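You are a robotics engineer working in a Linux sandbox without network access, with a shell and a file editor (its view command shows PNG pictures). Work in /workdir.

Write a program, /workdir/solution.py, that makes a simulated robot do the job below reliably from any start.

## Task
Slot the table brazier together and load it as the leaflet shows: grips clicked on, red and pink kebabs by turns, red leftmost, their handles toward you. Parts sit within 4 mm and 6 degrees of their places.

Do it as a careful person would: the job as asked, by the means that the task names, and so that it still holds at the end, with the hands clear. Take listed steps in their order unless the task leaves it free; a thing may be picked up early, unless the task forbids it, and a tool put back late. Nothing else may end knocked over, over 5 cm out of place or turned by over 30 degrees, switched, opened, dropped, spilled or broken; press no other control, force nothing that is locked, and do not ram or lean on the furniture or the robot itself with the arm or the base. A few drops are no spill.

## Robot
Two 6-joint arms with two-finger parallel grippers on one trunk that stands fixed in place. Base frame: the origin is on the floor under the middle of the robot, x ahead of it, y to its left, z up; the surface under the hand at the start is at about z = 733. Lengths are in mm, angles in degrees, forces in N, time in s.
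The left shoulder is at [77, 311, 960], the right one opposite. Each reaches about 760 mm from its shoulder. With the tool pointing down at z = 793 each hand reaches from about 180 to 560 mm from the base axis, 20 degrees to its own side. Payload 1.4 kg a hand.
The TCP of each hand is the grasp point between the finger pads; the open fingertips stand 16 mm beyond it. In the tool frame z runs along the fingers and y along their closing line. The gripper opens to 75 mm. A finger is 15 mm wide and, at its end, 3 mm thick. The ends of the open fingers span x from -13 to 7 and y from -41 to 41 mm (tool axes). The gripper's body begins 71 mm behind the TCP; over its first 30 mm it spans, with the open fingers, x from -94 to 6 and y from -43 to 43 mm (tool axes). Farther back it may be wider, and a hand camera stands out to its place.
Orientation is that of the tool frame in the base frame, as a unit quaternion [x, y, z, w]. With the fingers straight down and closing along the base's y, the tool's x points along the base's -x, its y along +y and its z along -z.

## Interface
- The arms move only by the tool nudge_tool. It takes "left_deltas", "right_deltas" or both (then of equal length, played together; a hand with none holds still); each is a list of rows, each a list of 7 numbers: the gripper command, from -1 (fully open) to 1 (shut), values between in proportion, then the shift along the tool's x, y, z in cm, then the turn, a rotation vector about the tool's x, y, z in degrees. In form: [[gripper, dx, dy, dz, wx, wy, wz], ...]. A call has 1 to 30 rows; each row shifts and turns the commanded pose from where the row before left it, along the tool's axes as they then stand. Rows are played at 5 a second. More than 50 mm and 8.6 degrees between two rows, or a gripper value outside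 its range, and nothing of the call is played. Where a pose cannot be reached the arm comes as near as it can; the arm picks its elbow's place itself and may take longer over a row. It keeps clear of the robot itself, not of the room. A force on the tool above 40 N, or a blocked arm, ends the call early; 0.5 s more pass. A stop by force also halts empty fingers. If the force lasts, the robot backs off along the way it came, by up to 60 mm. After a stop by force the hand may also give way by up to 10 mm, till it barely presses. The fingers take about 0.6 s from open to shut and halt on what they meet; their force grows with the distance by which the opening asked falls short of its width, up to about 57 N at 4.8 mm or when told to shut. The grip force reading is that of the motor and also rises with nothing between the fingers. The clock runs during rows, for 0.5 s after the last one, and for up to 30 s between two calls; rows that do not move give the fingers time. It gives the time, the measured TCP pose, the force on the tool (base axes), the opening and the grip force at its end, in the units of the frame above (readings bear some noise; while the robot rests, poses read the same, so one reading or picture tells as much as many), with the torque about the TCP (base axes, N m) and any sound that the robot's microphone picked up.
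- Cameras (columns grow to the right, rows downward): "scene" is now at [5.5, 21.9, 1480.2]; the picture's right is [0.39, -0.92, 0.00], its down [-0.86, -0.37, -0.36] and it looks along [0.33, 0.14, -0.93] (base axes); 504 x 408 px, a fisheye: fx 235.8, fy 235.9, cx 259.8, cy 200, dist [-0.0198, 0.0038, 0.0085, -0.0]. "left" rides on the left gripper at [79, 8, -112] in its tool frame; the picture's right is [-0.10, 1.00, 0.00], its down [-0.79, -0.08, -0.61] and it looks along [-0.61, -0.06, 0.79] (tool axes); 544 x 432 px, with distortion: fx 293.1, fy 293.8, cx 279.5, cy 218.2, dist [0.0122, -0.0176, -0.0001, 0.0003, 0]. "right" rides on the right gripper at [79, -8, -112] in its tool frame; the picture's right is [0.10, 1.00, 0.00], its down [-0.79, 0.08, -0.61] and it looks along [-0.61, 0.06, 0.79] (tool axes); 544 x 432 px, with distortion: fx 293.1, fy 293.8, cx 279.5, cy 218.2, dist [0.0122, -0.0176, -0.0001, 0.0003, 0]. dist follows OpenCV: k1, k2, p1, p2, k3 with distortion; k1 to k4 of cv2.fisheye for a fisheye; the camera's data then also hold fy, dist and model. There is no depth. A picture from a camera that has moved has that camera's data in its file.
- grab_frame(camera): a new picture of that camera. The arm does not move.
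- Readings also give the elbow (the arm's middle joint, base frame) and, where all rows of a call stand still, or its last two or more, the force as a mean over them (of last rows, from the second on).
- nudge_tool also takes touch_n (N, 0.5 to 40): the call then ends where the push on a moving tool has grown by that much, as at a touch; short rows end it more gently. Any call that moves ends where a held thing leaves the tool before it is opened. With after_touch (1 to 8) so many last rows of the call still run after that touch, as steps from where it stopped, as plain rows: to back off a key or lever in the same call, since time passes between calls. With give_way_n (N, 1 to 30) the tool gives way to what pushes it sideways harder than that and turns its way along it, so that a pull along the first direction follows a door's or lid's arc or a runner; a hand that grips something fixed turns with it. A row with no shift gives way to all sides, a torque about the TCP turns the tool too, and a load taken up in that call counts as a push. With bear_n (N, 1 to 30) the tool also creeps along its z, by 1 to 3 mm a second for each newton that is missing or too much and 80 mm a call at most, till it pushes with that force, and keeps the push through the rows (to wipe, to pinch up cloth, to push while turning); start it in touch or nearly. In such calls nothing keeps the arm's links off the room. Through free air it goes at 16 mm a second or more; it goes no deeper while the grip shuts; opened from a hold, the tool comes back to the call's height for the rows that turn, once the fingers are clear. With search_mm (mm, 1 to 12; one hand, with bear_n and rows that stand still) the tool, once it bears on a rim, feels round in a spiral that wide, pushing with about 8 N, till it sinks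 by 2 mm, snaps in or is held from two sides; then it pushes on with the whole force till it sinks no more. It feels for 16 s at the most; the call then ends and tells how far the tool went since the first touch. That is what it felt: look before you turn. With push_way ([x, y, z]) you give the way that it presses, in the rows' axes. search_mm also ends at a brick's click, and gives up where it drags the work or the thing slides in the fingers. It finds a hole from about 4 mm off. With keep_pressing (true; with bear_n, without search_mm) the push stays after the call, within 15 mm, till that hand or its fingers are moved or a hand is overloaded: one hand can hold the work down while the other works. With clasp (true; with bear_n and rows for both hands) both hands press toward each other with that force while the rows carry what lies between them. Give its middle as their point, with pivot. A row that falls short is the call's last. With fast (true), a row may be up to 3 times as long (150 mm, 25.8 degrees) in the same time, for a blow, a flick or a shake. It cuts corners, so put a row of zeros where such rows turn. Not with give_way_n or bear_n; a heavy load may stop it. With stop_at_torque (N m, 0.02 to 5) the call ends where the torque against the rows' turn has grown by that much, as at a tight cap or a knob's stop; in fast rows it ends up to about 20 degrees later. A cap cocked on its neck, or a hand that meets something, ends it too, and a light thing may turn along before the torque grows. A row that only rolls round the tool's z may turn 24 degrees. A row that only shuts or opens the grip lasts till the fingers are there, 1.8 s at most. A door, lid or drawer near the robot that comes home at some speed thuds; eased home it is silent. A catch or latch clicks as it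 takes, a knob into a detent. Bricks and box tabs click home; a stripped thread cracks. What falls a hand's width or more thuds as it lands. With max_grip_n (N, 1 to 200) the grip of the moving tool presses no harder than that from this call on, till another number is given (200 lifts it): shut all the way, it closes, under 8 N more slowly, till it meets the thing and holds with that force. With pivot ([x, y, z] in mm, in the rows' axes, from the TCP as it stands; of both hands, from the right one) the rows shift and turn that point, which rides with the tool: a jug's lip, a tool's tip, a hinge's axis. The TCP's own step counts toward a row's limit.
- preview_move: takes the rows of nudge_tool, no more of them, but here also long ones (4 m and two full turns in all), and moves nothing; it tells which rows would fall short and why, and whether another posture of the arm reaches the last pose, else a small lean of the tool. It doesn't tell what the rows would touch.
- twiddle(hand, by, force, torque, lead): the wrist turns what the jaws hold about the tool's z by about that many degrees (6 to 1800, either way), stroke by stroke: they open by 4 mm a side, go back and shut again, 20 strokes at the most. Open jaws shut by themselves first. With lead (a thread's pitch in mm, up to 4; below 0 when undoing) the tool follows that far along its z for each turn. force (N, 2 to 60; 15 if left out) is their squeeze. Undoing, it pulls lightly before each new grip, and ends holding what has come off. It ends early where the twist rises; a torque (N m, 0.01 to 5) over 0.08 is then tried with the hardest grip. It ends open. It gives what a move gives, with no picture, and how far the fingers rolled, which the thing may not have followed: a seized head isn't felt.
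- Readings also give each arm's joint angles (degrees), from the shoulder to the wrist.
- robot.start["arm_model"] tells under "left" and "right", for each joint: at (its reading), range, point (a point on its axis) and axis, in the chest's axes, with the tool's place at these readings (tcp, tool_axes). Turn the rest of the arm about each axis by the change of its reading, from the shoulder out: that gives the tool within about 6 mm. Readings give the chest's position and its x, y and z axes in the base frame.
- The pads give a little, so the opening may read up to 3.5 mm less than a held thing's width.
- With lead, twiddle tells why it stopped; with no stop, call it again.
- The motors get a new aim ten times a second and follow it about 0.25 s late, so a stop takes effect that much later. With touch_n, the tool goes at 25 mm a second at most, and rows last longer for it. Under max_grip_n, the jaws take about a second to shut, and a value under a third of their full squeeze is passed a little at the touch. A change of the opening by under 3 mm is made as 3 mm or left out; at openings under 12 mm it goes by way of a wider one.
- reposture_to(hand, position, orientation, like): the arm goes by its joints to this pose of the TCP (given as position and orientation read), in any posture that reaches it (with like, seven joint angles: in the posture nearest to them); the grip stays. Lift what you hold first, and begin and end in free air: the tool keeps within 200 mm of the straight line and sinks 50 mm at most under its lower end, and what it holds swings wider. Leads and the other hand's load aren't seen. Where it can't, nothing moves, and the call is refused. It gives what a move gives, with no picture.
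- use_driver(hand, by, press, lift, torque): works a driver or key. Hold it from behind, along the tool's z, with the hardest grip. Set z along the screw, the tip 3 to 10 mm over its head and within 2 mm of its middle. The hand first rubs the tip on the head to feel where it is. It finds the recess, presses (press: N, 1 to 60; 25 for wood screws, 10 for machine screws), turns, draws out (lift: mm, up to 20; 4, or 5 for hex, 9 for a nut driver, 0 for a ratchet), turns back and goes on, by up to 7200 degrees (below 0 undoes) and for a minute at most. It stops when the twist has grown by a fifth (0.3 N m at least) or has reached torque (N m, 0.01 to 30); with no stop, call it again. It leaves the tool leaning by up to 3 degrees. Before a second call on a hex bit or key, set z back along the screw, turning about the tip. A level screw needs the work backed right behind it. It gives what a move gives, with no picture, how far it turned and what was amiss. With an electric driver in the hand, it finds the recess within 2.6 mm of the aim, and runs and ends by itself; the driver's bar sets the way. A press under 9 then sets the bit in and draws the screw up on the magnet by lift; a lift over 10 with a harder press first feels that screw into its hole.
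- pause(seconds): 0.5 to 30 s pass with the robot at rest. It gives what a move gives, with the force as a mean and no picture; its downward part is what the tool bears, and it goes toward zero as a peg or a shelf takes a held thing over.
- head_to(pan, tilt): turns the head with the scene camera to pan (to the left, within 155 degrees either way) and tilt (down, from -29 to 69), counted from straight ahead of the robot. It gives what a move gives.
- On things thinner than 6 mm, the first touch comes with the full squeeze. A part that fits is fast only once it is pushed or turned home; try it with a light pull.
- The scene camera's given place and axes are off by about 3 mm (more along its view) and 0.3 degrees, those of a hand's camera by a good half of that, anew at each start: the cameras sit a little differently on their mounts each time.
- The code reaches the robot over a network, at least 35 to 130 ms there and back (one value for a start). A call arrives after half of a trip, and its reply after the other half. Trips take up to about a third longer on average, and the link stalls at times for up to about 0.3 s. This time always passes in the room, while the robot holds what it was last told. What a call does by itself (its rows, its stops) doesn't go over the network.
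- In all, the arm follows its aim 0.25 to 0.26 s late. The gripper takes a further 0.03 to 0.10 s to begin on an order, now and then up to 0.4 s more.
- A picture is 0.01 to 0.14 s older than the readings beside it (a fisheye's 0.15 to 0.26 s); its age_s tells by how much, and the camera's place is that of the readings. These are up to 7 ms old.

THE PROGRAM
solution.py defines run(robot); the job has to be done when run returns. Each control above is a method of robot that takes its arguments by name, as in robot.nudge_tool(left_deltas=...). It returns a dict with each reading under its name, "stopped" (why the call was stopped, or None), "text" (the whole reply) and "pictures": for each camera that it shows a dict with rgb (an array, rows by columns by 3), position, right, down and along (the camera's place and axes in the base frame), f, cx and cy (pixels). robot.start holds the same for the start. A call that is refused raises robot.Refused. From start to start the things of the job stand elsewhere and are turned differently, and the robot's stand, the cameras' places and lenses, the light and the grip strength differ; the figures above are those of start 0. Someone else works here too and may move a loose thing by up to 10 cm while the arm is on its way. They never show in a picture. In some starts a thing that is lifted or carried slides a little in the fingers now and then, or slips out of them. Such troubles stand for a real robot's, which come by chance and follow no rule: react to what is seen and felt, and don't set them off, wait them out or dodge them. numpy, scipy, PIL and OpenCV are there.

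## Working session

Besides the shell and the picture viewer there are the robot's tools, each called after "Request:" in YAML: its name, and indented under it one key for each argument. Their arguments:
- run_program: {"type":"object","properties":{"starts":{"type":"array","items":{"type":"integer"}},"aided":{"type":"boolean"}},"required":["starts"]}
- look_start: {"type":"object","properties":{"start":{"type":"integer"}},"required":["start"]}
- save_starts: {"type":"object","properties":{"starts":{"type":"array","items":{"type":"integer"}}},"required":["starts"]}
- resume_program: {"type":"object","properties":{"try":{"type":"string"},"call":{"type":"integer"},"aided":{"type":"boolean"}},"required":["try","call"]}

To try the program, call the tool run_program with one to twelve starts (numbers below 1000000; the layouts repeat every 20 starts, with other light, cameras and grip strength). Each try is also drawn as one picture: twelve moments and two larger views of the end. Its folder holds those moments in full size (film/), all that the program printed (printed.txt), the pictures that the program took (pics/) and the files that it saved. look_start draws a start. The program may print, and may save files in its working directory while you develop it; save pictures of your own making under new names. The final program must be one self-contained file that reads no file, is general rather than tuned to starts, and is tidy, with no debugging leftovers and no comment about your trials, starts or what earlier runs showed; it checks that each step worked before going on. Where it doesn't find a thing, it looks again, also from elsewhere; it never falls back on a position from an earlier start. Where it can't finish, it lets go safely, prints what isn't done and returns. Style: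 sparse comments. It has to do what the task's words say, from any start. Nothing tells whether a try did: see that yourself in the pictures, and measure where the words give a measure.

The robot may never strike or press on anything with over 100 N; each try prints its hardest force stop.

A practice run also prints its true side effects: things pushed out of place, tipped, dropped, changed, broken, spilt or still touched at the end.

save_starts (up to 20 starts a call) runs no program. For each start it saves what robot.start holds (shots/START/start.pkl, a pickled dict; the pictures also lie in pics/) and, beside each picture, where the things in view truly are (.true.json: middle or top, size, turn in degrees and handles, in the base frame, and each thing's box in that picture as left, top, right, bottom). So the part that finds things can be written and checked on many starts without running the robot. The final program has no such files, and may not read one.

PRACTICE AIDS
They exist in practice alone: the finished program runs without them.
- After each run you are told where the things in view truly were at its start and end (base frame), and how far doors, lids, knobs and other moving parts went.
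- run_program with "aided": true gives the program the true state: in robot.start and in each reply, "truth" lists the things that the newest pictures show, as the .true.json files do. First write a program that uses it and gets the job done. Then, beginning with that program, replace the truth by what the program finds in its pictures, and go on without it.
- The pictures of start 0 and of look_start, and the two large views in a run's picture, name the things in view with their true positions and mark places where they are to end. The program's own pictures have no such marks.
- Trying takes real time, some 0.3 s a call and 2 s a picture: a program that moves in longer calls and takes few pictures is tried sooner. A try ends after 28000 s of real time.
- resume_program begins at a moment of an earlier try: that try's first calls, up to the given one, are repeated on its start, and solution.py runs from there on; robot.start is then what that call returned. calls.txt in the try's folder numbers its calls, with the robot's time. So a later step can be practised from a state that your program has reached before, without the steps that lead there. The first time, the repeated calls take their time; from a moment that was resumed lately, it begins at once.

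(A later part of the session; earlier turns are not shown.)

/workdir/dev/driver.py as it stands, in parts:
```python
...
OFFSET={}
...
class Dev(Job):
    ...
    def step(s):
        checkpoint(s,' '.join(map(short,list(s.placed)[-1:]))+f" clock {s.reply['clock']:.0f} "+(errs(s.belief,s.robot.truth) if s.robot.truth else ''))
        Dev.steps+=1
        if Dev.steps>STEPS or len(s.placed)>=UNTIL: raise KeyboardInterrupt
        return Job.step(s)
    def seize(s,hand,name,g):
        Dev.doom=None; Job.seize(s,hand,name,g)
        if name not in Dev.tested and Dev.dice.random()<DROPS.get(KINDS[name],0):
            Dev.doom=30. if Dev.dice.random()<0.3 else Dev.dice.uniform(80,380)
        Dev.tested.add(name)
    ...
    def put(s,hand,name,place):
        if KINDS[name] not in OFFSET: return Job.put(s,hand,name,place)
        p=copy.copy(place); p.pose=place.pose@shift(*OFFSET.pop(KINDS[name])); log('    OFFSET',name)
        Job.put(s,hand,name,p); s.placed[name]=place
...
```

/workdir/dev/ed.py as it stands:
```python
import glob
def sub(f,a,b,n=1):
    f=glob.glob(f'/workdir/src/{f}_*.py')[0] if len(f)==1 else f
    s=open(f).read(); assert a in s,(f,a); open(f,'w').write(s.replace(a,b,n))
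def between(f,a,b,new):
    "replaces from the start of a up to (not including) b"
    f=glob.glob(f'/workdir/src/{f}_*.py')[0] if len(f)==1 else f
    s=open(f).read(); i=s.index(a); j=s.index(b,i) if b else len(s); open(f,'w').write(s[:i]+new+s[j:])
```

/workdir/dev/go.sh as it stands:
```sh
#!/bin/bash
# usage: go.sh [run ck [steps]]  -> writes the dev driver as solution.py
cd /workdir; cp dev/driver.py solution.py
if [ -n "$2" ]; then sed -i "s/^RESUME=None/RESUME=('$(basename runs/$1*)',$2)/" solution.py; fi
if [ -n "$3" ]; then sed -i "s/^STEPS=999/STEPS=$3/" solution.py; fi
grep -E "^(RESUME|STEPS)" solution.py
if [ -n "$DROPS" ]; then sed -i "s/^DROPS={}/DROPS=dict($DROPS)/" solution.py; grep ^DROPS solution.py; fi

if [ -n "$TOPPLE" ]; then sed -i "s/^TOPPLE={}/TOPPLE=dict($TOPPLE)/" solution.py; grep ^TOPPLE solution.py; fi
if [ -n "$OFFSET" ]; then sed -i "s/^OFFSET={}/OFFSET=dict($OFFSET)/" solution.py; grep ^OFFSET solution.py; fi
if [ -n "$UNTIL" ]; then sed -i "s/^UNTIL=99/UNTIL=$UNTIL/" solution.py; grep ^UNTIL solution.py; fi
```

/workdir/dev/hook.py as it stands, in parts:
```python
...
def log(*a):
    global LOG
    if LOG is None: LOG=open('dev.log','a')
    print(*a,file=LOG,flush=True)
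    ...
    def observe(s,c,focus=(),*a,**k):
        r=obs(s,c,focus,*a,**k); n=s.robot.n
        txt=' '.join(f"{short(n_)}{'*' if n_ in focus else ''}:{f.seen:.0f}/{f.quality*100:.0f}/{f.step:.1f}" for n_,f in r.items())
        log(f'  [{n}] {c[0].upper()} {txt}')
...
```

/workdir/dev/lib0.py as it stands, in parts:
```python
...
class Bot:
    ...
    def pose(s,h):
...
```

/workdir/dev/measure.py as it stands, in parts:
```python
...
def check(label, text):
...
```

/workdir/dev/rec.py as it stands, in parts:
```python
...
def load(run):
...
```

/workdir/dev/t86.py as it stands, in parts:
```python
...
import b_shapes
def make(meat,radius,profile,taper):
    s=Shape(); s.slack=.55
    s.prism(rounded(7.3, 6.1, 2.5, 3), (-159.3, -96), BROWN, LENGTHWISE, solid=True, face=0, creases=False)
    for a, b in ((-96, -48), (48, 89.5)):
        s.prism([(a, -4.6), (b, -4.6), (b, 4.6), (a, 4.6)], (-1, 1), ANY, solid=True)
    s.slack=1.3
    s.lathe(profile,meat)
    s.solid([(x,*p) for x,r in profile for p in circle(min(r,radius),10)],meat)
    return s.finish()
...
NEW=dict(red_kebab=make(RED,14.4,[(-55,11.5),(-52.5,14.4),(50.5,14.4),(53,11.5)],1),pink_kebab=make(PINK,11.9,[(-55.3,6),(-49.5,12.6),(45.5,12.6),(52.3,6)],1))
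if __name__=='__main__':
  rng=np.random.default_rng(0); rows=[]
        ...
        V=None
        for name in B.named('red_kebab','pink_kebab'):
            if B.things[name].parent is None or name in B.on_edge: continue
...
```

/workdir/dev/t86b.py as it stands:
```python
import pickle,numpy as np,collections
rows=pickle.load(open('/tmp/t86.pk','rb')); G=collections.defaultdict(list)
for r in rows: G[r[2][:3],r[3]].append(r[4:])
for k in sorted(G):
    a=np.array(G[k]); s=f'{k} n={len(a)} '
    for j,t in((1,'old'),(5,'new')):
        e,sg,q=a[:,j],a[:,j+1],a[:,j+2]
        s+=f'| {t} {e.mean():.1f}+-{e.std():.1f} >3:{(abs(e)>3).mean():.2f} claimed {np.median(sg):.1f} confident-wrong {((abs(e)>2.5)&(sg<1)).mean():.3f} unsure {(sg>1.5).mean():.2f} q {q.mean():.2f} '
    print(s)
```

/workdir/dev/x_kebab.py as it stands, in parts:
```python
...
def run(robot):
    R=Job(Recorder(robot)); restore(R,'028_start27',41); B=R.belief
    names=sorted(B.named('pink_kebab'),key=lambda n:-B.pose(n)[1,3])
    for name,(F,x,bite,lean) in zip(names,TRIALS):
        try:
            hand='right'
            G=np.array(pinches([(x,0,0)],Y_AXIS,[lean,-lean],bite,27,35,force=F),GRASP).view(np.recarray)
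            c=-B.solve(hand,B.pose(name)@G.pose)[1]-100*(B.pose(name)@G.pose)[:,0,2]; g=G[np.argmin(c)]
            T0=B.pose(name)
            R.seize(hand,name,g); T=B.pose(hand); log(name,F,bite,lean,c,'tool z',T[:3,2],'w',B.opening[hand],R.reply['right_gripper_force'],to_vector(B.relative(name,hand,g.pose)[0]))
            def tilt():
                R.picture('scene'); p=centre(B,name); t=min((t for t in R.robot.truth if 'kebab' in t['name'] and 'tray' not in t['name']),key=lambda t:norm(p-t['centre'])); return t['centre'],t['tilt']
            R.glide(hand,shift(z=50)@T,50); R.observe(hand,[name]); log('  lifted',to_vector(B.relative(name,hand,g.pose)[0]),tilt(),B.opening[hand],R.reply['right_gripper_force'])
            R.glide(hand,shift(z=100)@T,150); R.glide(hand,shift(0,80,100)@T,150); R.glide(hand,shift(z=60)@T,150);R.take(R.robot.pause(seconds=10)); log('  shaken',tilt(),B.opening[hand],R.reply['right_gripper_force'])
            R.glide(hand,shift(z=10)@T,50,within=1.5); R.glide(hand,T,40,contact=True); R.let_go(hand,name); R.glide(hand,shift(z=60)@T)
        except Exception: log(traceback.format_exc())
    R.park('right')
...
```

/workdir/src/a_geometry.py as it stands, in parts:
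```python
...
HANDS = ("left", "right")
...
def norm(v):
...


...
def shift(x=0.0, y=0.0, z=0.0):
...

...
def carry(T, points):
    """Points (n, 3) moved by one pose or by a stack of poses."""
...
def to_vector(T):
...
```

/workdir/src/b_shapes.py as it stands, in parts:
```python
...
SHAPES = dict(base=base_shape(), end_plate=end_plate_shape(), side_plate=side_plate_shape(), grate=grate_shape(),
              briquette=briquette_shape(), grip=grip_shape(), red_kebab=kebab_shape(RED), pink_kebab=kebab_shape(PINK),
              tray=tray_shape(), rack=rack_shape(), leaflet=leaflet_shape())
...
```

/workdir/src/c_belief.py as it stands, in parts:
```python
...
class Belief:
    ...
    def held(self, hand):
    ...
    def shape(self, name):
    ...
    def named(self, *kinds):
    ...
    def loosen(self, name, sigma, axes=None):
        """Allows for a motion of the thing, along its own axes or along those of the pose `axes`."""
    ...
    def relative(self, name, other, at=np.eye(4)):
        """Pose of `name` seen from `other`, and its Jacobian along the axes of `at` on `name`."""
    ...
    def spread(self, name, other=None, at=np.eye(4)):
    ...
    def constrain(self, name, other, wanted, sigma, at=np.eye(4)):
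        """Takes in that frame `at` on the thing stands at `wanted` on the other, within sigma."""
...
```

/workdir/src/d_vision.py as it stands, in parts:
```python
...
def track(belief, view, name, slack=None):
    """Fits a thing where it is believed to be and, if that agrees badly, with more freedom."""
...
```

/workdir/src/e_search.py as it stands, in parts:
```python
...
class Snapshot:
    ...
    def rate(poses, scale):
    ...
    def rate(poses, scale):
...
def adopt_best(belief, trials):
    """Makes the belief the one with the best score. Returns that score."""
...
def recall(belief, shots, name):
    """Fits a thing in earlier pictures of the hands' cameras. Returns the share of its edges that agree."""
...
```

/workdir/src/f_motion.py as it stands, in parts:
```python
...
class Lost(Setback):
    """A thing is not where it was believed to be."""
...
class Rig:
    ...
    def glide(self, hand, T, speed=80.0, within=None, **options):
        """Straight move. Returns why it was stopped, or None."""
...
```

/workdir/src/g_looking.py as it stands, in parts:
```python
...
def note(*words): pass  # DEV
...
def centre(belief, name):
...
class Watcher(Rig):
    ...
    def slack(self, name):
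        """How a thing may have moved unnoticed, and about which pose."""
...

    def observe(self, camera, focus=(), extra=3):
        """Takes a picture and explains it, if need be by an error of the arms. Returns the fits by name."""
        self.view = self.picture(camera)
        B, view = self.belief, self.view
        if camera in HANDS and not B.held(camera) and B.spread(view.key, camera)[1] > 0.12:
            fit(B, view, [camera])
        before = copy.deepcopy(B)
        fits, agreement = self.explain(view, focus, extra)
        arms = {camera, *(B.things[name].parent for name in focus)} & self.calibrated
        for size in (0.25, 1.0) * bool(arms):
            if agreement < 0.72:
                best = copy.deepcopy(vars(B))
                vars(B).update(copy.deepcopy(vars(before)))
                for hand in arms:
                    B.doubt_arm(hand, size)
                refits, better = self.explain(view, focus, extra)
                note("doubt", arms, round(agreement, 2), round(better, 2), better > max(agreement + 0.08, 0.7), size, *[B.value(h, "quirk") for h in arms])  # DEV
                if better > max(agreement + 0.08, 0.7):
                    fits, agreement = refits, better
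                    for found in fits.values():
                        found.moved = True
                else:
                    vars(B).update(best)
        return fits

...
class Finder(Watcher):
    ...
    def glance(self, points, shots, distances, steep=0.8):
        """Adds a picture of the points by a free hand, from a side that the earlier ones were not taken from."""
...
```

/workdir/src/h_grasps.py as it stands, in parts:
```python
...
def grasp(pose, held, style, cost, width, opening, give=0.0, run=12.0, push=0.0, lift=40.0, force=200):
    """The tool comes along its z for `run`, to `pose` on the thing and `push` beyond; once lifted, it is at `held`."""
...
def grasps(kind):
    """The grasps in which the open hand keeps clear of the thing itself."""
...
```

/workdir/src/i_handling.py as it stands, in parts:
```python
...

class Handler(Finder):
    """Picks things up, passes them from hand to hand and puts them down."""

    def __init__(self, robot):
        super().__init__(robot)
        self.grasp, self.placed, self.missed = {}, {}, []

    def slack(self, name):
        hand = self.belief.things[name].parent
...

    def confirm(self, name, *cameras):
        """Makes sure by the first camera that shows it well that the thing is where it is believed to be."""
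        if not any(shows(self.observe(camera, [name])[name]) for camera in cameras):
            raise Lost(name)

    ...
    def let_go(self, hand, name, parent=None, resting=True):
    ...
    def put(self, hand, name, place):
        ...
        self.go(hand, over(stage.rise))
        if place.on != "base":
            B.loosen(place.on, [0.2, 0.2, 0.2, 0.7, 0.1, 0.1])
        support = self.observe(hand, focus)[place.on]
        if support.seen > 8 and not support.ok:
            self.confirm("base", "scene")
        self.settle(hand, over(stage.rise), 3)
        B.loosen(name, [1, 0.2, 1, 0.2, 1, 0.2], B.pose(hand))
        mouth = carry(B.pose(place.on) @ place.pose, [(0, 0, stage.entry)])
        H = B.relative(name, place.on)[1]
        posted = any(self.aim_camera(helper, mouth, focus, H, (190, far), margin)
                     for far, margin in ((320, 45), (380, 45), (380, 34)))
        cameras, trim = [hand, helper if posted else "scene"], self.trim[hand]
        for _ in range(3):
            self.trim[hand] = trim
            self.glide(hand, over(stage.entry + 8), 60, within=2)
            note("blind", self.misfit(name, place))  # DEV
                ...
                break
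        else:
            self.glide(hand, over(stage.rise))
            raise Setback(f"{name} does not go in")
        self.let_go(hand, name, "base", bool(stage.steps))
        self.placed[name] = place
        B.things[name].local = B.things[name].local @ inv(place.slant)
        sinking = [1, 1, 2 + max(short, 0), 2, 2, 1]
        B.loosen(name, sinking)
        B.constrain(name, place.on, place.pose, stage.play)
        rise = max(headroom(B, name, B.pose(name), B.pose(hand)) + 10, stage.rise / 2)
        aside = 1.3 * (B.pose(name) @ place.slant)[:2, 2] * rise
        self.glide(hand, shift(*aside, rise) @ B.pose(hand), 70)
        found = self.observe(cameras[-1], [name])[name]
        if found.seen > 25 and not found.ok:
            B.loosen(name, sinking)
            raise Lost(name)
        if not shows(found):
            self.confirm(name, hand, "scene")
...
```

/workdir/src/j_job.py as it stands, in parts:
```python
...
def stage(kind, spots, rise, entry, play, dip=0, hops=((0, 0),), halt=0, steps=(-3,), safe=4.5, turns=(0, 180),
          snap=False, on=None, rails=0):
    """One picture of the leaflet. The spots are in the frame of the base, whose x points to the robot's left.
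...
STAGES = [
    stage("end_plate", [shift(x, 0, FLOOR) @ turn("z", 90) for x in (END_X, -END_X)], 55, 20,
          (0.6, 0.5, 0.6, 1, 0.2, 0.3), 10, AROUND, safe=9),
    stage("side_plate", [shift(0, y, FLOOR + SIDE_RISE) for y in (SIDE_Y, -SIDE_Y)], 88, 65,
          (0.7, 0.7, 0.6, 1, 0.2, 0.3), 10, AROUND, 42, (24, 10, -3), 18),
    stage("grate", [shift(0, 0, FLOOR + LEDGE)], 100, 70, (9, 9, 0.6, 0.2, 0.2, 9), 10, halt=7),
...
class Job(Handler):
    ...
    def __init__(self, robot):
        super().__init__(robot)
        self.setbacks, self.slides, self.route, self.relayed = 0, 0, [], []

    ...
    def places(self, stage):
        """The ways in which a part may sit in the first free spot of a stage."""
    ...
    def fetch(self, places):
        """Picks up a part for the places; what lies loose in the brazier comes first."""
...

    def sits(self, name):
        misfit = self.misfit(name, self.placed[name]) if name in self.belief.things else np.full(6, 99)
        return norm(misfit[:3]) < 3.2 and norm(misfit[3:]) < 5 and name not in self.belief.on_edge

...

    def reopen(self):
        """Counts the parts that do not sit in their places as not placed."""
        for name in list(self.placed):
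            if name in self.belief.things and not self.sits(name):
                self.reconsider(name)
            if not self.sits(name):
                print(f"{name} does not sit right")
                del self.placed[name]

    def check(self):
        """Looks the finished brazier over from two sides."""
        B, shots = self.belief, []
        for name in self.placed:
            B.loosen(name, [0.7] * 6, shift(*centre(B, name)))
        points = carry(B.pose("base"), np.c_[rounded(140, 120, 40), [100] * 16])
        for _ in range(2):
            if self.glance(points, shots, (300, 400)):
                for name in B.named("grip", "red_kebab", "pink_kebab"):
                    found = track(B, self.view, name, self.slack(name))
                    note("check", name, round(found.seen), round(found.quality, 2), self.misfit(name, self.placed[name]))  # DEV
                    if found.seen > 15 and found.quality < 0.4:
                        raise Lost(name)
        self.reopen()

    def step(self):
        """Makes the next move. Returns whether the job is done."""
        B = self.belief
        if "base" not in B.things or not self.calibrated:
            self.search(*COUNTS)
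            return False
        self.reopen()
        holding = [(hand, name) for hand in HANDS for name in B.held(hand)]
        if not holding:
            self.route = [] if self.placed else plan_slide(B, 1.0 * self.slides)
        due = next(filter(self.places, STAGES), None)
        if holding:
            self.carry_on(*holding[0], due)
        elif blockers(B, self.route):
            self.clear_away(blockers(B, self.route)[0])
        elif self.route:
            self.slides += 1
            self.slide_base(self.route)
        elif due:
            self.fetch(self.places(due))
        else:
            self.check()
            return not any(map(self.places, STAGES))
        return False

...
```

```bash
cd /workdir/dev; python3 - <<'EOF'
from ed import *
between('/workdir/dev/t86.py','def make(',"if __name__","""import importlib.util
sp=importlib.util.spec_from_file_location('old','/workdir/bak/src_ctx21_start/b_shapes.py'); O=importlib.util.module_from_spec(sp); sp.loader.exec_module(O)
OLD={k:O.SHAPES[k] for k in('pink_kebab',)}
NEW={k:SHAPES[k] for k in('pink_kebab',)}
""")
sub('/workdir/dev/t86.py',"B.named('red_kebab','pink_kebab')","B.named('pink_kebab')")
EOF
(python3 t86.py | tail -1; python3 t86b.py) > /tmp/t86.out 2>&1 &
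sleep 20
python3 - <<'EOF'
from ed import *
sub('i','''class Handler(Finder):''','''def lengthwise(name, sigma):
    """The doubt about how far a skewer reaches; none for other things."""
    return [sigma * ("kebab" in name), 0, 0, 0, 0, 0]


class Handler(Finder):''')
sub('i','''    def confirm(self, name, *cameras):''','''    def observe(self, camera, focus=(), extra=3):
        """A hand that holds a skewer by the meat looks along it, and so misjudges how far it reaches."""
        fits = super().observe(camera, focus, extra)
        for name in self.belief.held(camera):
            self.belief.loosen(name, lengthwise(name, 3 if self.grasp[camera].style == "edge" else 0))
        return fits

    def confirm(self, name, *cameras):''')
sub('i','[(0, 0, stage.entry)])','[(B.shape(name).middle[0], 0, stage.entry)])')
sub('i','''        B.loosen(name, sinking)
        B.constrain(name, place.on, place.pose, stage.play)
''','''        B.loosen(name, np.add(sinking, lengthwise(name, 2)))
        B.constrain(name, place.on, place.pose, stage.play)
''')
sub('j','self.setbacks, self.slides, self.route, self.relayed = 0, 0, [], []','self.setbacks, self.slides, self.route, self.relayed, self.shoved = 0, 0, [], [], []')
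between('j','    def sits(self, name):','    def reopen(self):','''    def may_shove(self, name):
        return "kebab" in name and self.shoved.count(name) < 3

    def shifted(self):
        """The skewers that lie in their notches, but too far in or out."""
        return [name for name, place in self.placed.items()
                if self.may_shove(name) and abs(self.misfit(name, place)[0]) > 2.2]

    def shove(self, name):
        """Slides a skewer along in its notches, by a light pinch on its handle."""
        B, place, choices = self.belief, self.placed[name], grasps("red_kebab")
        choices = choices[choices.style == "flat"]
        choices.force = 4
        self.shoved.append(name)
        costs = np.array([rate(B, hand, name, B.pose(name), choices, 0, 5) for hand in HANDS]) + choices.cost
        if not np.isfinite(costs.min()):
            return
        k, best = np.unravel_index(costs.argmin(), costs.shape)
        hand = HANDS[k]
        self.seize(hand, name, choices[best])
        try:
            note("shove", name, hand, to_vector(choices[best].pose), self.misfit(name, place))  # DEV
            self.glide(hand, shift(*-self.misfit(name, place)[0] * B.pose(name)[:3, 0]) @ B.pose(hand), 20, within=0.6)
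            note("shoved", self.misfit(name, place), self.lag(hand))  # DEV
        finally:
            self.let_go(hand, name, "base")
            B.loosen(name, [2, 1, 2, 2, 2, 1])
            B.constrain(name, place.on, place.pose, place.stage.play)
        self.glide(hand, shift(z=50) @ B.pose(hand), 70)
        self.confirm(name, hand, "scene")
        note("left at", self.misfit(name, place))  # DEV

    def sits(self, name):
        """Whether a part is in its place, but for what a shove can mend."""
        misfit = self.misfit(name, self.placed[name]) if name in self.belief.things else np.full(6, 99)
        return norm(misfit[self.may_shove(name):3]) < 3.2 and norm(misfit[3:]) < 5 and name not in self.belief.on_edge

    def reconsider(self, name):
        """Settles by pictures from two sides whether a part is off its place or only seemed to be."""
        B, place, shots = self.belief, self.placed[name], []
        B.loosen(name, [2] * 6, shift(*centre(B, name)))
        B.loosen(name, lengthwise(name, 4))
        for _ in range(2):
            self.glance(carry(B.pose(name), B.shape(name).corners), shots, (230, 330))
        seated = copy.deepcopy(B)
        seated.on_edge.discard(name)
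        seated.put(name, KINDS[name], B.relative(place.on, "base")[0] @ place.pose, [0.6] * 6, "base")
        seated.loosen(name, lengthwise(name, 5))
        trials = [(recall(seated, shots, name) + 0.04, seated), (max(recall(B, shots, name), 0.6), B)]
        note("reconsider", name, [round(t[0], 2) for t in trials], self.misfit(name, place))  # DEV
        adopt_best(B, trials)

''')
between('j','    def check(self):','    def step(self):','''    def check(self):
        """Looks the finished brazier over from two sides, and from more till all the skewers have been measured."""
        B, shots, names = self.belief, [], self.belief.named("grip", "red_kebab", "pink_kebab")
        for name in self.placed:
            B.loosen(name, [0.7] * 6, shift(*centre(B, name)))
            B.loosen(name, lengthwise(name, 5))
        for k in range(5):
            unsure = [name for name in names if k < 2 or B.spread(name, "base")[0] > 1]
            points = [carry(B.pose(name), B.shape(name).corners) for name in unsure]
            if unsure and self.glance(np.vstack(points), shots, (280, 380)):
                for name in unsure:
                    found = track(B, self.view, name, self.slack(name))
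                    note("check", name, round(found.seen), round(found.quality, 2), self.misfit(name, self.placed[name]), B.spread(name, "base")[:1])  # DEV
                    if found.seen > 15 and found.quality < 0.4:
                        raise Lost(name)
        self.reopen()

''')
sub('j','''        elif due:
            self.fetch(self.places(due))
        else:
            self.check()
            return not any(map(self.places, STAGES))''','''        elif self.shifted():
            self.shove(self.shifted()[0])
        elif due:
            self.fetch(self.places(due))
        else:
            self.check()
            return not self.shifted() and not any(map(self.places, STAGES))''')
EOF
cat driver.py; sleep 100; cat /tmp/t86.out
```

```text
import sys,os; sys.path[:0]=['/workdir/src','/workdir/dev']
import traceback
from j_job import *
from hook import *
notes(); watch(Watcher)
RESUME=None
STEPS=999
DROPS={}
TOPPLE={}
OFFSET={}
UNTIL=99
class Dev(Job):
    steps=0; doom=None; tested=set(); dice=np.random.default_rng(int(os.getcwd().split('start')[-1])+1000*int(os.getcwd().split('/')[-1][:3]))
    def step(s):
        checkpoint(s,' '.join(map(short,list(s.placed)[-1:]))+f" clock {s.reply['clock']:.0f} "+(errs(s.belief,s.robot.truth) if s.robot.truth else ''))
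        Dev.steps+=1
        if Dev.steps>STEPS or len(s.placed)>=UNTIL: raise KeyboardInterrupt
        return Job.step(s)
    def seize(s,hand,name,g):
        Dev.doom=None; Job.seize(s,hand,name,g)
        if name not in Dev.tested and Dev.dice.random()<DROPS.get(KINDS[name],0):
            Dev.doom=30. if Dev.dice.random()<0.3 else Dev.dice.uniform(80,380)
        Dev.tested.add(name)
    def carry_on(s,hand,name,due):
        if KINDS[name] in TOPPLE and s.belief.things[name].parent:
            ang=TOPPLE.pop(KINDS[name]); B=s.belief; sh=B.shape(name); local=inv(B.relative(name,hand)[0])
            x,y,a=Dev.dice.uniform((230,-150,0),(560,520,360),(8000,3)).T
            rest=shift(x,y)@turn('z',a); P=shift(z=45 if 'kebab' in name else 8)@grounded(sh,rest@turn('x',ang))
            room=floor_room(B,set(B.things)-{name},grounded(sh,rest@turn('x',90)),sh.skin)
            ok=np.argsort(-room*((B.solve(hand,P@local)[1]>5)&(B.solve(hand,shift(z=90)@P@local)[1]>5)))[:200]
            k=next(k for k in ok if clearance(B,hand,P[k]@local)>1)
            s.go(hand,shift(z=60)@P[k]@local); s.glide(hand,P[k]@local); log('    TOPPLE',to_vector(P[k]))
            s.jaws(hand,70); s.glide(hand,shift(z=80)@B.pose(hand)); s.jaws(hand,0,6); raise Setback('toppled')
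        return Job.carry_on(s,hand,name,due)
    def put(s,hand,name,place):
        if KINDS[name] not in OFFSET: return Job.put(s,hand,name,place)
        p=copy.copy(place); p.pose=place.pose@shift(*OFFSET.pop(KINDS[name])); log('    OFFSET',name)
        Job.put(s,hand,name,p); s.placed[name]=place
    def play(s,hand,commands,**o):
        B=s.belief
        if Dev.doom is not None and B.held(hand) and commands.any():
            P=forward(hand,commands); way=np.r_[0,np.cumsum(gap(P[:-1],P[1:])[0])]
            if way[-1]>Dev.doom:
                k=int(np.searchsorted(way,Dev.doom)); Dev.doom=None
                Job.play(s,hand,commands[:k+1],**o); s.command[hand]=commands[k]; s.aim[hand]=B.joints[hand]
                log('    DROP',B.held(hand),centre(B,B.held(hand)[0]))
                s.jaws(hand,min(75,B.opening[hand]+30)); s.jaws(hand,0,6)
                return 'the held thing left the tool'
            Dev.doom-=way[-1]
        return Job.play(s,hand,commands,**o)
def run(robot):
    R=Dev(Recorder(robot))
    if RESUME: restore(R,*RESUME)
    try: R.work()
    except KeyboardInterrupt: pass
    except Exception: log(traceback.format_exc())
    checkpoint(R,'end')
/workdir/runs/068_start318 251
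('pin', 'helper') n=46 | old 0.3+-1.3 >3:0.04 claimed 0.6 confident-wrong 0.000 unsure 0.28 q 0.89 | new 0.3+-0.9 >3:0.00 claimed 0.6 confident-wrong 0.000 unsure 0.09 q 0.91 
('pin', 'own') n=95 | old 1.3+-2.6 >3:0.23 claimed 1.2 confident-wrong 0.147 unsure 0.26 q 0.89 | new 1.4+-2.6 >3:0.26 claimed 1.0 confident-wrong 0.158 unsure 0.20 q 0.92 
('pin', 'seated') n=110 | old -0.1+-1.6 >3:0.05 claimed 0.7 confident-wrong 0.000 unsure 0.22 q 0.89 | new 0.2+-0.8 >3:0.02 claimed 0.7 confident-wrong 0.000 unsure 0.05 q 0.91 
```

```bash
cd /workdir; bash dev/go.sh 068_start311 536
```

```text
RESUME=('068_start311',536)
STEPS=999
```

Request:
resume_program:
  try: "068_start311"
  call: 536
  aided: true

```text
start 311: the program ran to its end; ended at 1022 s after 21 calls; force stops 0; side effects: none; picture: runs/070_start311/film.png
truly, at the start (base frame, mm): brazier base middle [528.0, 110.0, 747.0], turned -85.0 degrees; brazier end plate middle [550.0, 430.0, 801.0], turned -90.0 degrees; notched side plate middle [440.0, 430.0, 776.0], turned -90.0 degrees; brazier end plate middle [721.0, 449.0, 744.0], turned -101.0 degrees; notched side plate middle [495.0, 430.0, 776.0], turned -90.0 degrees; coal grate middle [322.0, 449.0, 749.0], turned -92.0 degrees; charcoal briquette middle [309.0, 240.0, 749.0], turned 96.0 degrees; charcoal briquette middle [371.0, 222.0, 749.0], turned -87.0 degrees; lamb cube kebab middle [520.0, -137.0, 751.0], turned -87.0 degrees; minced kebab middle [526.0, -230.0, 751.0], turned -87.0 degrees; lamb cube kebab middle [523.0, -183.0, 751.0], turned -87.0 degrees; minced kebab middle [534.0, -371.0, 751.0], turned -87.0 degrees; lamb cube kebab middle [531.0, -324.0, 751.0], turned -87.0 degrees; minced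 kebab middle [528.0, -277.0, 751.0], turned -87.0 degrees; wooden carrying grip middle [340.0, -25.0, 739.0], turned -153.0 degrees; wooden carrying grip middle [323.0, -174.0, 746.0], turned -101.0 degrees
truly, at the end (base frame, mm): brazier base middle [487.0, 92.0, 747.0], turned -80.0 degrees; brazier end plate middle [467.0, 212.0, 803.0], turned 10.0 degrees; notched side plate middle [422.0, 81.0, 808.0], turned 99.0 degrees; brazier end plate middle [507.0, -29.0, 803.0], turned -170.0 degrees; notched side plate middle [551.0, 102.0, 808.0], turned 99.0 degrees; coal grate middle [488.0, 92.0, 791.0], turned -81.0 degrees; charcoal briquette middle [499.0, 25.0, 795.0], turned 100.0 degrees; charcoal briquette middle [476.0, 159.0, 795.0], turned -80.0 degrees; lamb cube kebab middle [437.0, 180.0, 839.0], turned -81.0 degrees; minced kebab middle [469.0, -8.0, 839.0], turned -80.0 degrees; lamb cube kebab middle [461.0, 30.0, 839.0], turned -81.0 degrees; minced kebab middle [444.0, 141.0, 839.0], turned -81.0 degrees; lamb cube kebab middle [450.0, 105.0, 839.0], turned -81.0 degrees; minced kebab middle [457.0, 68.0, 839.0], turned -81.0 degrees; wooden carrying grip middle [507.0, -29.0, 863.0], turned 10.0 degrees; wooden carrying grip middle [467.0, 212.0, 863.0], turned 9.0 degrees
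the brazier is assembled and loaded
```

```bash
cd /workdir; cut -c1-190 runs/070_start311/dev.log; cat dev/measure.py; cat runs/070_start311/calls.txt | tail -24 | cut -c1-160
```

```text
CHECKPOINT 536 p2 clock 984 B:6/0 G:5/1 S1:5/1 S2:5/0 r1:6/0 r2:6/0 r3:5/0 p1:5/1 p2:6/1 p3:6/1 Q1:5/0 Q2:4/0 g1:5/0/1 g2:4/1/1 E1:5/0/0 E2:5/0/0 t=817 M104
  [540] R S1:44/78/1.5 p1:22/99/0.7 p3:21/85/0.7 p2*:27/98/0.6
    at grasp [-1.1 -0.4 -0.5]
    closed 13.5 [-0.4  0.9 -0.2 -0.1  0.2  0.2]
    shove pink_kebab2 right [-114.     0.     4.6    0.   156.     0. ] [-4.2 -1.3  0.4  0.3 -0.2  0.2]
    shoved [ 0.2 -1.1  1.2  0.4 -0.3  0.3] [0.  0.1 0.1]
  [551] R p1:24/96/0.4 S1:43/73/0.4 r1:22/92/0.3 p2*:30/98/0.5
    left at [ 0.1 -0.4  0.   0.3 -0.1  0.4]
CHECKPOINT 551 p2 clock 1004 B:5/0 G:5/1 S1:5/1 S2:5/0 r1:6/0 r2:6/0 r3:5/0 p1:5/1 p2:5/0 p3:5/1 Q1:5/0 Q2:4/0 g1:5/0/1 g2:4/1/1 E1:5/0/0 E2:5/0/0 t=842 M151
  [554] L p3:25/93/0.3 p1:24/88/0.3 r2:21/78/0.2 r3:21/98/0.3
    check red_kebab1 18 0.85 [-0.6 -0.2 -0.3 -2.1  0.5 -0.8] [1.1]
    check red_kebab2 21 0.78 [ 0.5 -0.2  0.1 -2.4  0.1  0.1] [0.8]
    check red_kebab3 21 0.99 [-0.  -0.1  0.4  0.2  0.3 -0.8] [0.8]
    check pink_kebab1 25 0.88 [ 0.7  0.5  0.2 -1.   0.1 -0.3] [0.8]
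    check pink_kebab2 19 0.84 [ 0.4 -0.5 -0.4  0.3  0.2  0.3] [0.9]
    check pink_kebab3 25 0.93 [-0.1 -1.   0.5 -1.5  0.1 -0.1] [0.8]
    check grip1 11 0.93 [-0.2  0.2 -0.5 -0.8  0.2  0.2] [0.6]
    check grip2 8 0.84 [-0.2  0.6  0.2 -0.8 -0.2 -0.2] [0.6]
  [556] L p1:28/99/0.5 p3:24/100/0.3 r2:22/96/0.5 G:55/60/0.2
    check red_kebab1 22 0.99 [-0.4 -0.5 -0.6 -1.5  0.4 -0.7] [0.5]
    check red_kebab2 22 0.96 [ 1.  -0.4  0.  -3.3  0.5 -0.1] [0.4]
    check red_kebab3 22 1.0 [ 0.4 -0.2  0.4  0.   0.5 -0.8] [0.4]
    check pink_kebab1 28 0.99 [ 1.1  0.4  0.2  0.8  0.4 -0.4] [0.4]
    check pink_kebab2 17 0.99 [ 0.7 -0.3 -0.1  0.2  0.4  0.2] [0.5]
    check pink_kebab3 24 1.0 [ 0.3 -1.   0.7 -2.1  0.2 -0.2] [0.4]
    check grip1 10 0.91 [ 0.  -0.  -0.6 -1.   0.2  0.3] [0.5]
    check grip2 4 0.99 [-0.2  0.5  0.  -0.7 -0.1 -0.4] [0.5]
CHECKPOINT 557 end t=858 M210
import sys, numpy as np
# rows: base, end, side, end, side, grate, briq, briq, red, pink, red, pink, red, pink, grip, grip
KINDS="base end side end side grate briq briq red pink red pink red pink grip grip".split()
def check(label, text):
    v=np.array(text.replace(';',' ').split(),float).reshape(16,4)
    b=v[0]; yaw=((b[3]+90)%180)  # turn of the long axis away from +y
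    yaw=yaw-180 if yaw>90 else yaw
    # refine the turn from the two end plates
    e=v[1,:2]-v[3,:2]; e=e*np.sign(e[1]); L=e/np.linalg.norm(e); F=np.array([L[1],-L[0]])
    places=dict(end=[(0,122,803.3),(0,-122,803.3)],side=[(65,0,808.3),(-65,0,808.3)],grate=[(0,0,791)],briq=[(0,68,795),(0,-68,795)],
      red=[(-35,y,839) for y in (95,19,-57)],pink=[(-35,y,839) for y in (57,-19,-95)],grip=[(0,122,863),(0,-122,863)])
    worst=(0,'');wa=0; used=set()
    for k,r in zip(KINDS[1:],v[1:]):
        p=np.array([(r[:2]-b[:2])@F,(r[:2]-b[:2])@L,r[2]])
        d=[np.linalg.norm(p-q) for q in places[k]]; i=int(np.argmin(d)); assert (k,i) not in used; used.add((k,i))
        worst=max(worst,(d[i],k))
        ref={'end':90,'grip':90}.get(k,0)
        a=abs((r[3]-b[3]-ref+90)%180-90); wa=max(wa,a)
        if k in('red','pink'): assert abs(r[3]+90)<30
    print(label,'worst %.1f mm (%s), %.0f deg'%(*worst,wa))
for line in sys.stdin:
    if line.strip():
        a,t=line.split(':'); check(a,t)
534 981.6 s nudge_tool
535 983.4 s nudge_tool
536 983.5 s grab_frame
537 987.4 s nudge_tool
538 988.2 s nudge_tool
539 990.3 s nudge_tool
540 990.3 s grab_frame
541 992.0 s nudge_tool
542 993.2 s nudge_tool
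543 994.4 s nudge_tool
544 996.4 s nudge_tool
545 997.4 s nudge_tool
546 998.5 s nudge_tool
547 999.4 s nudge_tool
548 1000.6 s nudge_tool
549 1001.6 s nudge_tool
550 1003.6 s nudge_tool
551 1003.7 s grab_frame
552 1008.8 s nudge_tool
553 1011.9 s nudge_tool
554 1012.0 s grab_frame
555 1016.6 s nudge_tool
556 1016.7 s grab_frame
557 1021.5 s nudge_tool
```

```bash
cd /workdir/dev; python3 - <<'EOF'
from ed import *
sub('/workdir/dev/driver.py',"""        if KINDS[name] not in OFFSET: return""","""        if 'all' in OFFSET and 'kebab' in name and (name,) not in Dev.tested:
            Dev.tested.add((name,)); OFFSET[KINDS[name]]=(Dev.dice.uniform(3,OFFSET['all'])*Dev.dice.choice((-1,1)),0,0); log('    by',OFFSET[KINDS[name]])
        if KINDS[name] not in OFFSET: return""")
EOF
cd ..; OFFSET="all=9" bash dev/go.sh; python3 - <<'EOF'
import sys; sys.path[:0]=['/workdir/dev','/workdir/src']
from rec import load
for n,name,kw,r in load('/workdir/runs/070_start311'):
    if 541<=n<=550: print(n,name,{k:v for k,v in kw.items() if 'deltas' not in k},r['right_grip_width'],r['right_gripper_force'],r['right_wrist_force'])
EOF
```

```text
RESUME=None
STEPS=999
OFFSET=dict(all=9)
541 nudge_tool {} 31.5 0.1 [-3.5, -3.7, -0.6]
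542 nudge_tool {} 31.5 0.0 [0.4, -0.9, 2.0]
543 nudge_tool {} 31.5 0.2 [-3.3, -3.2, 2.0]
544 nudge_tool {'max_grip_n': np.float64(4.0)} 13.5 4.9 [0.1, 0.4, 2.7]
545 nudge_tool {} 13.5 4.3 [-7.2, -4.0, -0.1]
546 nudge_tool {} 13.6 5.3 [2.5, 1.4, 1.8]
547 nudge_tool {} 13.5 4.8 [3.2, 3.4, -0.7]
548 nudge_tool {} 13.5 4.4 [-1.5, -2.2, -1.2]
549 nudge_tool {'max_grip_n': np.float64(4.0)} 31.5 0.0 [-0.2, -1.1, -1.2]
550 nudge_tool {} 31.5 0.2 [0.5, -0.1, -2.4]
```

Request:
run_program:
  starts: [312,318,302,316,305,313]
  aided: true

```text
start 312: the program ran to its end; ended at 1528 s after 731 calls; force stops 0; side effects: mangal minced broken; picture: runs/071_start312/film.png
truly, at the start (base frame, mm): brazier base middle [473.0, -1.0, 747.0], turned 86.0 degrees; brazier end plate middle [500.0, 330.0, 801.0], turned -90.0 degrees; notched side plate middle [390.0, 330.0, 776.0], turned -90.0 degrees; brazier end plate middle [668.0, 298.0, 744.0], turned 88.0 degrees; notched side plate middle [445.0, 330.0, 776.0], turned -90.0 degrees; coal grate middle [284.0, 351.0, 749.0], turned -91.0 degrees; charcoal briquette middle [241.0, 88.0, 749.0], turned 134.0 degrees; charcoal briquette middle [268.0, -118.0, 749.0], turned -50.0 degrees; lamb cube kebab middle [441.0, -228.0, 751.0], turned -87.0 degrees; minced kebab middle [446.0, -322.0, 751.0], turned -87.0 degrees; lamb cube kebab middle [444.0, -275.0, 751.0], turned -87.0 degrees; minced kebab middle [455.0, -462.0, 751.0], turned -87.0 degrees; lamb cube kebab middle [452.0, -415.0, 751.0], turned -87.0 degrees; minced kebab middle [449.0, -368.0, 751.0], turned -87.0 degrees; wooden carrying grip middle [230.0, -224.0, 739.0], turned -77.0 degrees; wooden carrying grip middle [239.0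, -435.0, 739.0], turned 37.0 degrees
truly, at the end (base frame, mm): brazier base middle [471.0, 5.0, 747.0], turned 103.0 degrees; brazier end plate middle [444.0, 123.0, 803.0], turned -167.0 degrees; notched side plate middle [407.0, -10.0, 808.0], turned 103.0 degrees; brazier end plate middle [498.0, -114.0, 803.0], turned 13.0 degrees; notched side plate middle [534.0, 19.0, 808.0], turned 103.0 degrees; coal grate middle [471.0, 5.0, 791.0], turned 103.0 degrees; charcoal briquette middle [487.0, -62.0, 795.0], turned 103.0 degrees; charcoal briquette middle [455.0, 71.0, 795.0], turned -77.0 degrees; lamb cube kebab middle [433.0, 16.0, 839.0], turned -77.0 degrees; minced kebab middle [446.0, -322.0, 751.0], turned -87.0 degrees; lamb cube kebab middle [450.0, -58.0, 839.0], turned -77.0 degrees; minced kebab middle [428.0, 55.0, 839.0], turned -76.0 degrees; lamb cube kebab middle [418.0, 91.0, 839.0], turned -77.0 degrees; minced kebab middle [449.0, -368.0, 751.0], turned -87.0 degrees; wooden carrying grip middle [498.0, -114.0, 863.0], turned 13.0 degrees; wooden carrying grip middle [444.0, 123.0, 863.0], turned 13.0 degrees
setback: 'p'
pink_kebab2 does not sit right
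setback: no way to take a pink_kebab to its place
setback: missed pink_kebab2
setback: missed pink_kebab2
setback: missed pink_kebab2
setback: missed pink_kebab2
setback: missed pink_kebab2
setback: missed pink_kebab2
not done: pink_kebab1, pink_kebab2, pink_kebab3

start 318: the program ran to its end; ended at 1358 s after 755 calls; force stops 0; side effects: none; picture: runs/071_start318/film.png
truly, at the start (base frame, mm): brazier base middle [562.0, 18.0, 747.0], turned -91.0 degrees; brazier end plate middle [600.0, 330.0, 801.0], turned -90.0 degrees; notched side plate middle [490.0, 330.0, 776.0], turned -90.0 degrees; brazier end plate middle [717.0, 358.0, 753.0], turned -88.0 degrees; notched side plate middle [545.0, 330.0, 776.0], turned -90.0 degrees; coal grate middle [369.0, 251.0, 749.0], turned -95.0 degrees; charcoal briquette middle [370.0, 94.0, 749.0], turned 175.0 degrees; charcoal briquette middle [379.0, -13.0, 749.0], turned -48.0 degrees; lamb cube kebab middle [528.0, -222.0, 751.0], turned -95.0 degrees; minced kebab middle [520.0, -316.0, 751.0], turned -95.0 degrees; lamb cube kebab middle [524.0, -269.0, 751.0], turned -95.0 degrees; minced kebab middle [508.0, -457.0, 751.0], turned -95.0 degrees; lamb cube kebab middle [512.0, -410.0, 751.0], turned -95.0 degrees; minced kebab middle [516.0, -363.0, 751.0], turned -95.0 degrees; wooden carrying grip middle [319.0, -190.0, 739.0], turned 95.0 degrees; wooden carrying grip middle [328.0, -313.0, 746.0], turned -76.0 degrees
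truly, at the end (base frame, mm): brazier base middle [462.0, 8.0, 747.0], turned -82.0 degrees; brazier end plate middle [446.0, 129.0, 803.0], turned -172.0 degrees; notched side plate middle [399.0, -1.0, 808.0], turned 98.0 degrees; brazier end plate middle [480.0, -113.0, 803.0], turned -172.0 degrees; notched side plate middle [528.0, 17.0, 808.0], turned 98.0 degrees; coal grate middle [463.0, 8.0, 791.0], turned -82.0 degrees; charcoal briquette middle [472.0, -59.0, 795.0], turned 98.0 degrees; charcoal briquette middle [453.0, 76.0, 795.0], turned 98.0 degrees; lamb cube kebab middle [436.0, -53.0, 839.0], turned -82.0 degrees; minced kebab middle [431.0, -15.0, 839.0], turned -82.0 degrees; lamb cube kebab middle [423.0, 21.0, 839.0], turned -82.0 degrees; minced kebab middle [441.0, -90.0, 839.0], turned -82.0 degrees; lamb cube kebab middle [413.0, 97.0, 839.0], turned -82.0 degrees; minced kebab middle [420.0, 60.0, 839.0], turned -82.0 degrees; wooden carrying grip middle [480.0, -112.0, 863.0], turned 8.0 degrees; wooden carrying grip middle [446.0, 129.0, 863.0], turned 7.0 degrees
grate does not sit right
setback: no way there
grate does not sit right
setback: no way there
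setback: briquette2 has slipped out of the fingers
the brazier is assembled and loaded

start 302: the program ran to its end; ended at 1625 s after 758 calls; force stops 0; side effects: mangal minced broken; picture: runs/071_start302/film.png
truly, at the start (base frame, mm): brazier base middle [454.0, 22.0, 747.0], turned -91.0 degrees; brazier end plate middle [500.0, 330.0, 801.0], turned -90.0 degrees; notched side plate middle [390.0, 330.0, 776.0], turned -90.0 degrees; brazier end plate middle [630.0, 291.0, 750.0], turned 16.0 degrees; notched side plate middle [445.0, 330.0, 776.0], turned -90.0 degrees; coal grate middle [290.0, 341.0, 749.0], turned 95.0 degrees; charcoal briquette middle [255.0, -1.0, 749.0], turned -130.0 degrees; charcoal briquette middle [251.0, -118.0, 749.0], turned 87.0 degrees; lamb cube kebab middle [434.0, -199.0, 751.0], turned -84.0 degrees; minced kebab middle [444.0, -293.0, 751.0], turned -84.0 degrees; lamb cube kebab middle [439.0, -246.0, 751.0], turned -84.0 degrees; minced kebab middle [458.0, -433.0, 751.0], turned -84.0 degrees; lamb cube kebab middle [453.0, -386.0, 751.0], turned -84.0 degrees; minced kebab middle [449.0, -340.0, 751.0], turned -84.0 degrees; wooden carrying grip middle [236.0, -213.0, 739.0], turned -39.0 degrees; wooden carrying grip middle [243.0, -406.0, 746.0], turned -109.0 degrees
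truly, at the end (base frame, mm): brazier base middle [454.0, 22.0, 747.0], turned -91.0 degrees; brazier end plate middle [455.0, 144.0, 803.0], turned 179.0 degrees; notched side plate middle [388.0, 23.0, 808.0], turned 89.0 degrees; brazier end plate middle [452.0, -100.0, 803.0], turned -1.0 degrees; notched side plate middle [518.0, 21.0, 808.0], turned 89.0 degrees; coal grate middle [454.0, 23.0, 791.0], turned 89.0 degrees; charcoal briquette middle [453.0, -47.0, 795.0], turned -91.0 degrees; charcoal briquette middle [454.0, 88.0, 795.0], turned 89.0 degrees; lamb cube kebab middle [419.0, 41.0, 839.0], turned -90.0 degrees; minced kebab middle [419.0, -74.0, 839.0], turned -89.0 degrees; lamb cube kebab middle [419.0, -35.0, 839.0], turned -90.0 degrees; minced kebab middle [420.0, 79.0, 839.0], turned -91.0 degrees; lamb cube kebab middle [419.0, 117.0, 839.0], turned -91.0 degrees; minced kebab middle [419.0, 4.0, 839.0], turned -91.0 degrees; wooden carrying grip middle [455.0, 144.0, 863.0], turned 179.0 degrees; wooden carrying grip middle [452.0, -100.0, 863.0], turned 0.0 degrees
setback: lost sight of briquette2
setback: lost sight of grip2
setback: 'p'
pink_kebab3 does not sit right
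setback: no way to take a pink_kebab to its place
setback: no way to take a pink_kebab to its place
setback: no way to take a pink_kebab to its place
setback: no way to take a pink_kebab to its place
setback: missed pink_kebab3
setback: no way to take a pink_kebab to its place
setback: no way to take a pink_kebab to its place
not done: pink_kebab3

start 316: the program ran to its end; ended at 1158 s after 629 calls; force stops 0; side effects: none; picture: runs/071_start316/film.png
truly, at the start (base frame, mm): brazier base middle [531.0, 50.0, 747.0], turned -94.0 degrees; brazier end plate middle [663.0, 390.0, 749.0], turned 91.0 degrees; notched side plate middle [440.0, 380.0, 776.0], turned -90.0 degrees; brazier end plate middle [620.0, 496.0, 759.0], turned -89.0 degrees; notched side plate middle [495.0, 380.0, 776.0], turned -90.0 degrees; coal grate middle [322.0, 345.0, 749.0], turned -86.0 degrees; charcoal briquette middle [305.0, 74.0, 749.0], turned 28.0 degrees; charcoal briquette middle [359.0, -66.0, 749.0], turned -111.0 degrees; lamb cube kebab middle [493.0, -205.0, 751.0], turned -78.0 degrees; minced kebab middle [512.0, -297.0, 751.0], turned -78.0 degrees; lamb cube kebab middle [503.0, -251.0, 751.0], turned -78.0 degrees; minced kebab middle [540.0, -435.0, 751.0], turned -78.0 degrees; lamb cube kebab middle [531.0, -389.0, 751.0], turned -78.0 degrees; minced kebab middle [521.0, -343.0, 751.0], turned -78.0 degrees; wooden carrying grip middle [280.0, -121.0, 746.0], turned -99.0 degrees; wooden carrying grip middle [292.0, -287.0, 746.0], turned -64.0 degrees
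truly, at the end (base frame, mm): brazier base middle [507.0, 58.0, 747.0], turned -80.0 degrees; brazier end plate middle [527.0, -63.0, 803.0], turned 10.0 degrees; notched side plate middle [443.0, 46.0, 808.0], turned 99.0 degrees; brazier end plate middle [488.0, 178.0, 803.0], turned -170.0 degrees; notched side plate middle [572.0, 69.0, 808.0], turned 99.0 degrees; coal grate middle [508.0, 59.0, 791.0], turned -80.0 degrees; charcoal briquette middle [519.0, -8.0, 795.0], turned -80.0 degrees; charcoal briquette middle [496.0, 125.0, 795.0], turned -81.0 degrees; lamb cube kebab middle [483.0, -5.0, 839.0], turned -80.0 degrees; minced kebab middle [477.0, 32.0, 839.0], turned -80.0 degrees; lamb cube kebab middle [472.0, 70.0, 839.0], turned -80.0 degrees; minced kebab middle [465.0, 108.0, 839.0], turned -80.0 degrees; lamb cube kebab middle [457.0, 145.0, 839.0], turned -81.0 degrees; minced kebab middle [490.0, -43.0, 839.0], turned -80.0 degrees; wooden carrying grip middle [488.0, 178.0, 863.0], turned 9.0 degrees; wooden carrying grip middle [527.0, -63.0, 863.0], turned 9.0 degrees
the brazier is assembled and loaded

start 305: the program ran to its end; ended at 1344 s after 733 calls; force stops 0; side effects: mangal minced broken; picture: runs/071_start305/film.png
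truly, at the start (base frame, mm): brazier base middle [483.0, -2.0, 747.0], turned -91.0 degrees; brazier end plate middle [550.0, 330.0, 801.0], turned -90.0 degrees; notched side plate middle [440.0, 330.0, 776.0], turned -90.0 degrees; brazier end plate middle [671.0, 305.0, 745.0], turned -112.0 degrees; notched side plate middle [495.0, 330.0, 776.0], turned -90.0 degrees; coal grate middle [337.0, 457.0, 749.0], turned 88.0 degrees; charcoal briquette middle [307.0, 209.0, 749.0], turned -43.0 degrees; charcoal briquette middle [294.0, -56.0, 749.0], turned -149.0 degrees; lamb cube kebab middle [477.0, -258.0, 751.0], turned -81.0 degrees; minced kebab middle [492.0, -351.0, 751.0], turned -81.0 degrees; lamb cube kebab middle [484.0, -305.0, 751.0], turned -81.0 degrees; minced kebab middle [514.0, -490.0, 751.0], turned -81.0 degrees; lamb cube kebab middle [507.0, -444.0, 751.0], turned -81.0 degrees; minced kebab middle [499.0, -398.0, 751.0], turned -81.0 degrees; wooden carrying grip middle [276.0, -195.0, 739.0], turned -100.0 degrees; wooden carrying grip middle [298.0, -383.0, 739.0], turned -98.0 degrees
truly, at the end (base frame, mm): brazier base middle [466.0, 7.0, 747.0], turned -78.0 degrees; brazier end plate middle [439.0, 126.0, 803.0], turned -168.0 degrees; notched side plate middle [402.0, -6.0, 808.0], turned 102.0 degrees; brazier end plate middle [492.0, -112.0, 803.0], turned 12.0 degrees; notched side plate middle [529.0, 22.0, 808.0], turned 102.0 degrees; coal grate middle [465.0, 7.0, 791.0], turned 100.0 degrees; charcoal briquette middle [450.0, 75.0, 795.0], turned -77.0 degrees; charcoal briquette middle [480.0, -60.0, 795.0], turned -78.0 degrees; lamb cube kebab middle [429.0, 18.0, 839.0], turned -77.0 degrees; minced kebab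 middle [420.0, 57.0, 839.0], turned -78.0 degrees; lamb cube kebab middle [411.0, 93.0, 839.0], turned -78.0 degrees; minced kebab middle [453.0, -92.0, 839.0], turned -77.0 degrees; lamb cube kebab middle [445.0, -55.0, 839.0], turned -77.0 degrees; minced kebab middle [436.0, -16.0, 839.0], turned -77.0 degrees; wooden carrying grip middle [492.0, -111.0, 863.0], turned 13.0 degrees; wooden carrying grip middle [439.0, 126.0, 863.0], turned -167.0 degrees
setback: 'p'
the brazier is assembled and loaded

start 313: the program ran to its end; ended at 1144 s after 604 calls; force stops 0; side effects: mangal minced broken; picture: runs/071_start313/film.png
truly, at the start (base frame, mm): brazier base middle [493.0, 84.0, 747.0], turned -91.0 degrees; brazier end plate middle [484.0, 408.0, 801.0], turned 87.0 degrees; notched side plate middle [390.0, 430.0, 776.0], turned -90.0 degrees; brazier end plate middle [690.0, 450.0, 744.0], turned -127.0 degrees; notched side plate middle [445.0, 430.0, 776.0], turned -90.0 degrees; coal grate middle [263.0, 472.0, 749.0], turned -86.0 degrees; charcoal briquette middle [304.0, 217.0, 749.0], turned -64.0 degrees; charcoal briquette middle [312.0, -7.0, 749.0], turned 77.0 degrees; lamb cube kebab middle [471.0, -147.0, 751.0], turned -84.0 degrees; minced kebab middle [481.0, -240.0, 751.0], turned -84.0 degrees; lamb cube kebab middle [476.0, -194.0, 751.0], turned -84.0 degrees; minced kebab middle [494.0, -381.0, 751.0], turned -84.0 degrees; lamb cube kebab middle [490.0, -334.0, 751.0], turned -84.0 degrees; minced kebab middle [485.0, -287.0, 751.0], turned -84.0 degrees; wooden carrying grip middle [231.0, -12.0, 739.0], turned 81.0 degrees; wooden carrying grip middle [278.0, -148.0, 746.0], turned -64.0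 degrees
truly, at the end (base frame, mm): brazier base middle [479.0, 79.0, 747.0], turned -92.0 degrees; brazier end plate middle [482.0, 201.0, 803.0], turned -2.0 degrees; notched side plate middle [413.0, 81.0, 808.0], turned 88.0 degrees; brazier end plate middle [475.0, -43.0, 803.0], turned -2.0 degrees; notched side plate middle [544.0, 77.0, 808.0], turned 88.0 degrees; coal grate middle [479.0, 80.0, 791.0], turned -92.0 degrees; charcoal briquette middle [480.0, 146.0, 795.0], turned -92.0 degrees; charcoal briquette middle [477.0, 11.0, 795.0], turned 89.0 degrees; lamb cube kebab middle [446.0, 175.0, 839.0], turned -92.0 degrees; minced kebab middle [444.0, 63.0, 839.0], turned -91.0 degrees; lamb cube kebab middle [445.0, 99.0, 839.0], turned -91.0 degrees; minced kebab middle [446.0, 137.0, 839.0], turned -92.0 degrees; lamb cube kebab middle [442.0, 23.0, 839.0], turned -92.0 degrees; minced kebab middle [442.0, -16.0, 839.0], turned -92.0 degrees; wooden carrying grip middle [475.0, -43.0, 863.0], turned 178.0 degrees; wooden carrying grip middle [482.0, 201.0, 863.0], turned -1.0 degrees
setback: lost sight of grip2
setback: 'p'
the brazier is assembled and loaded
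```

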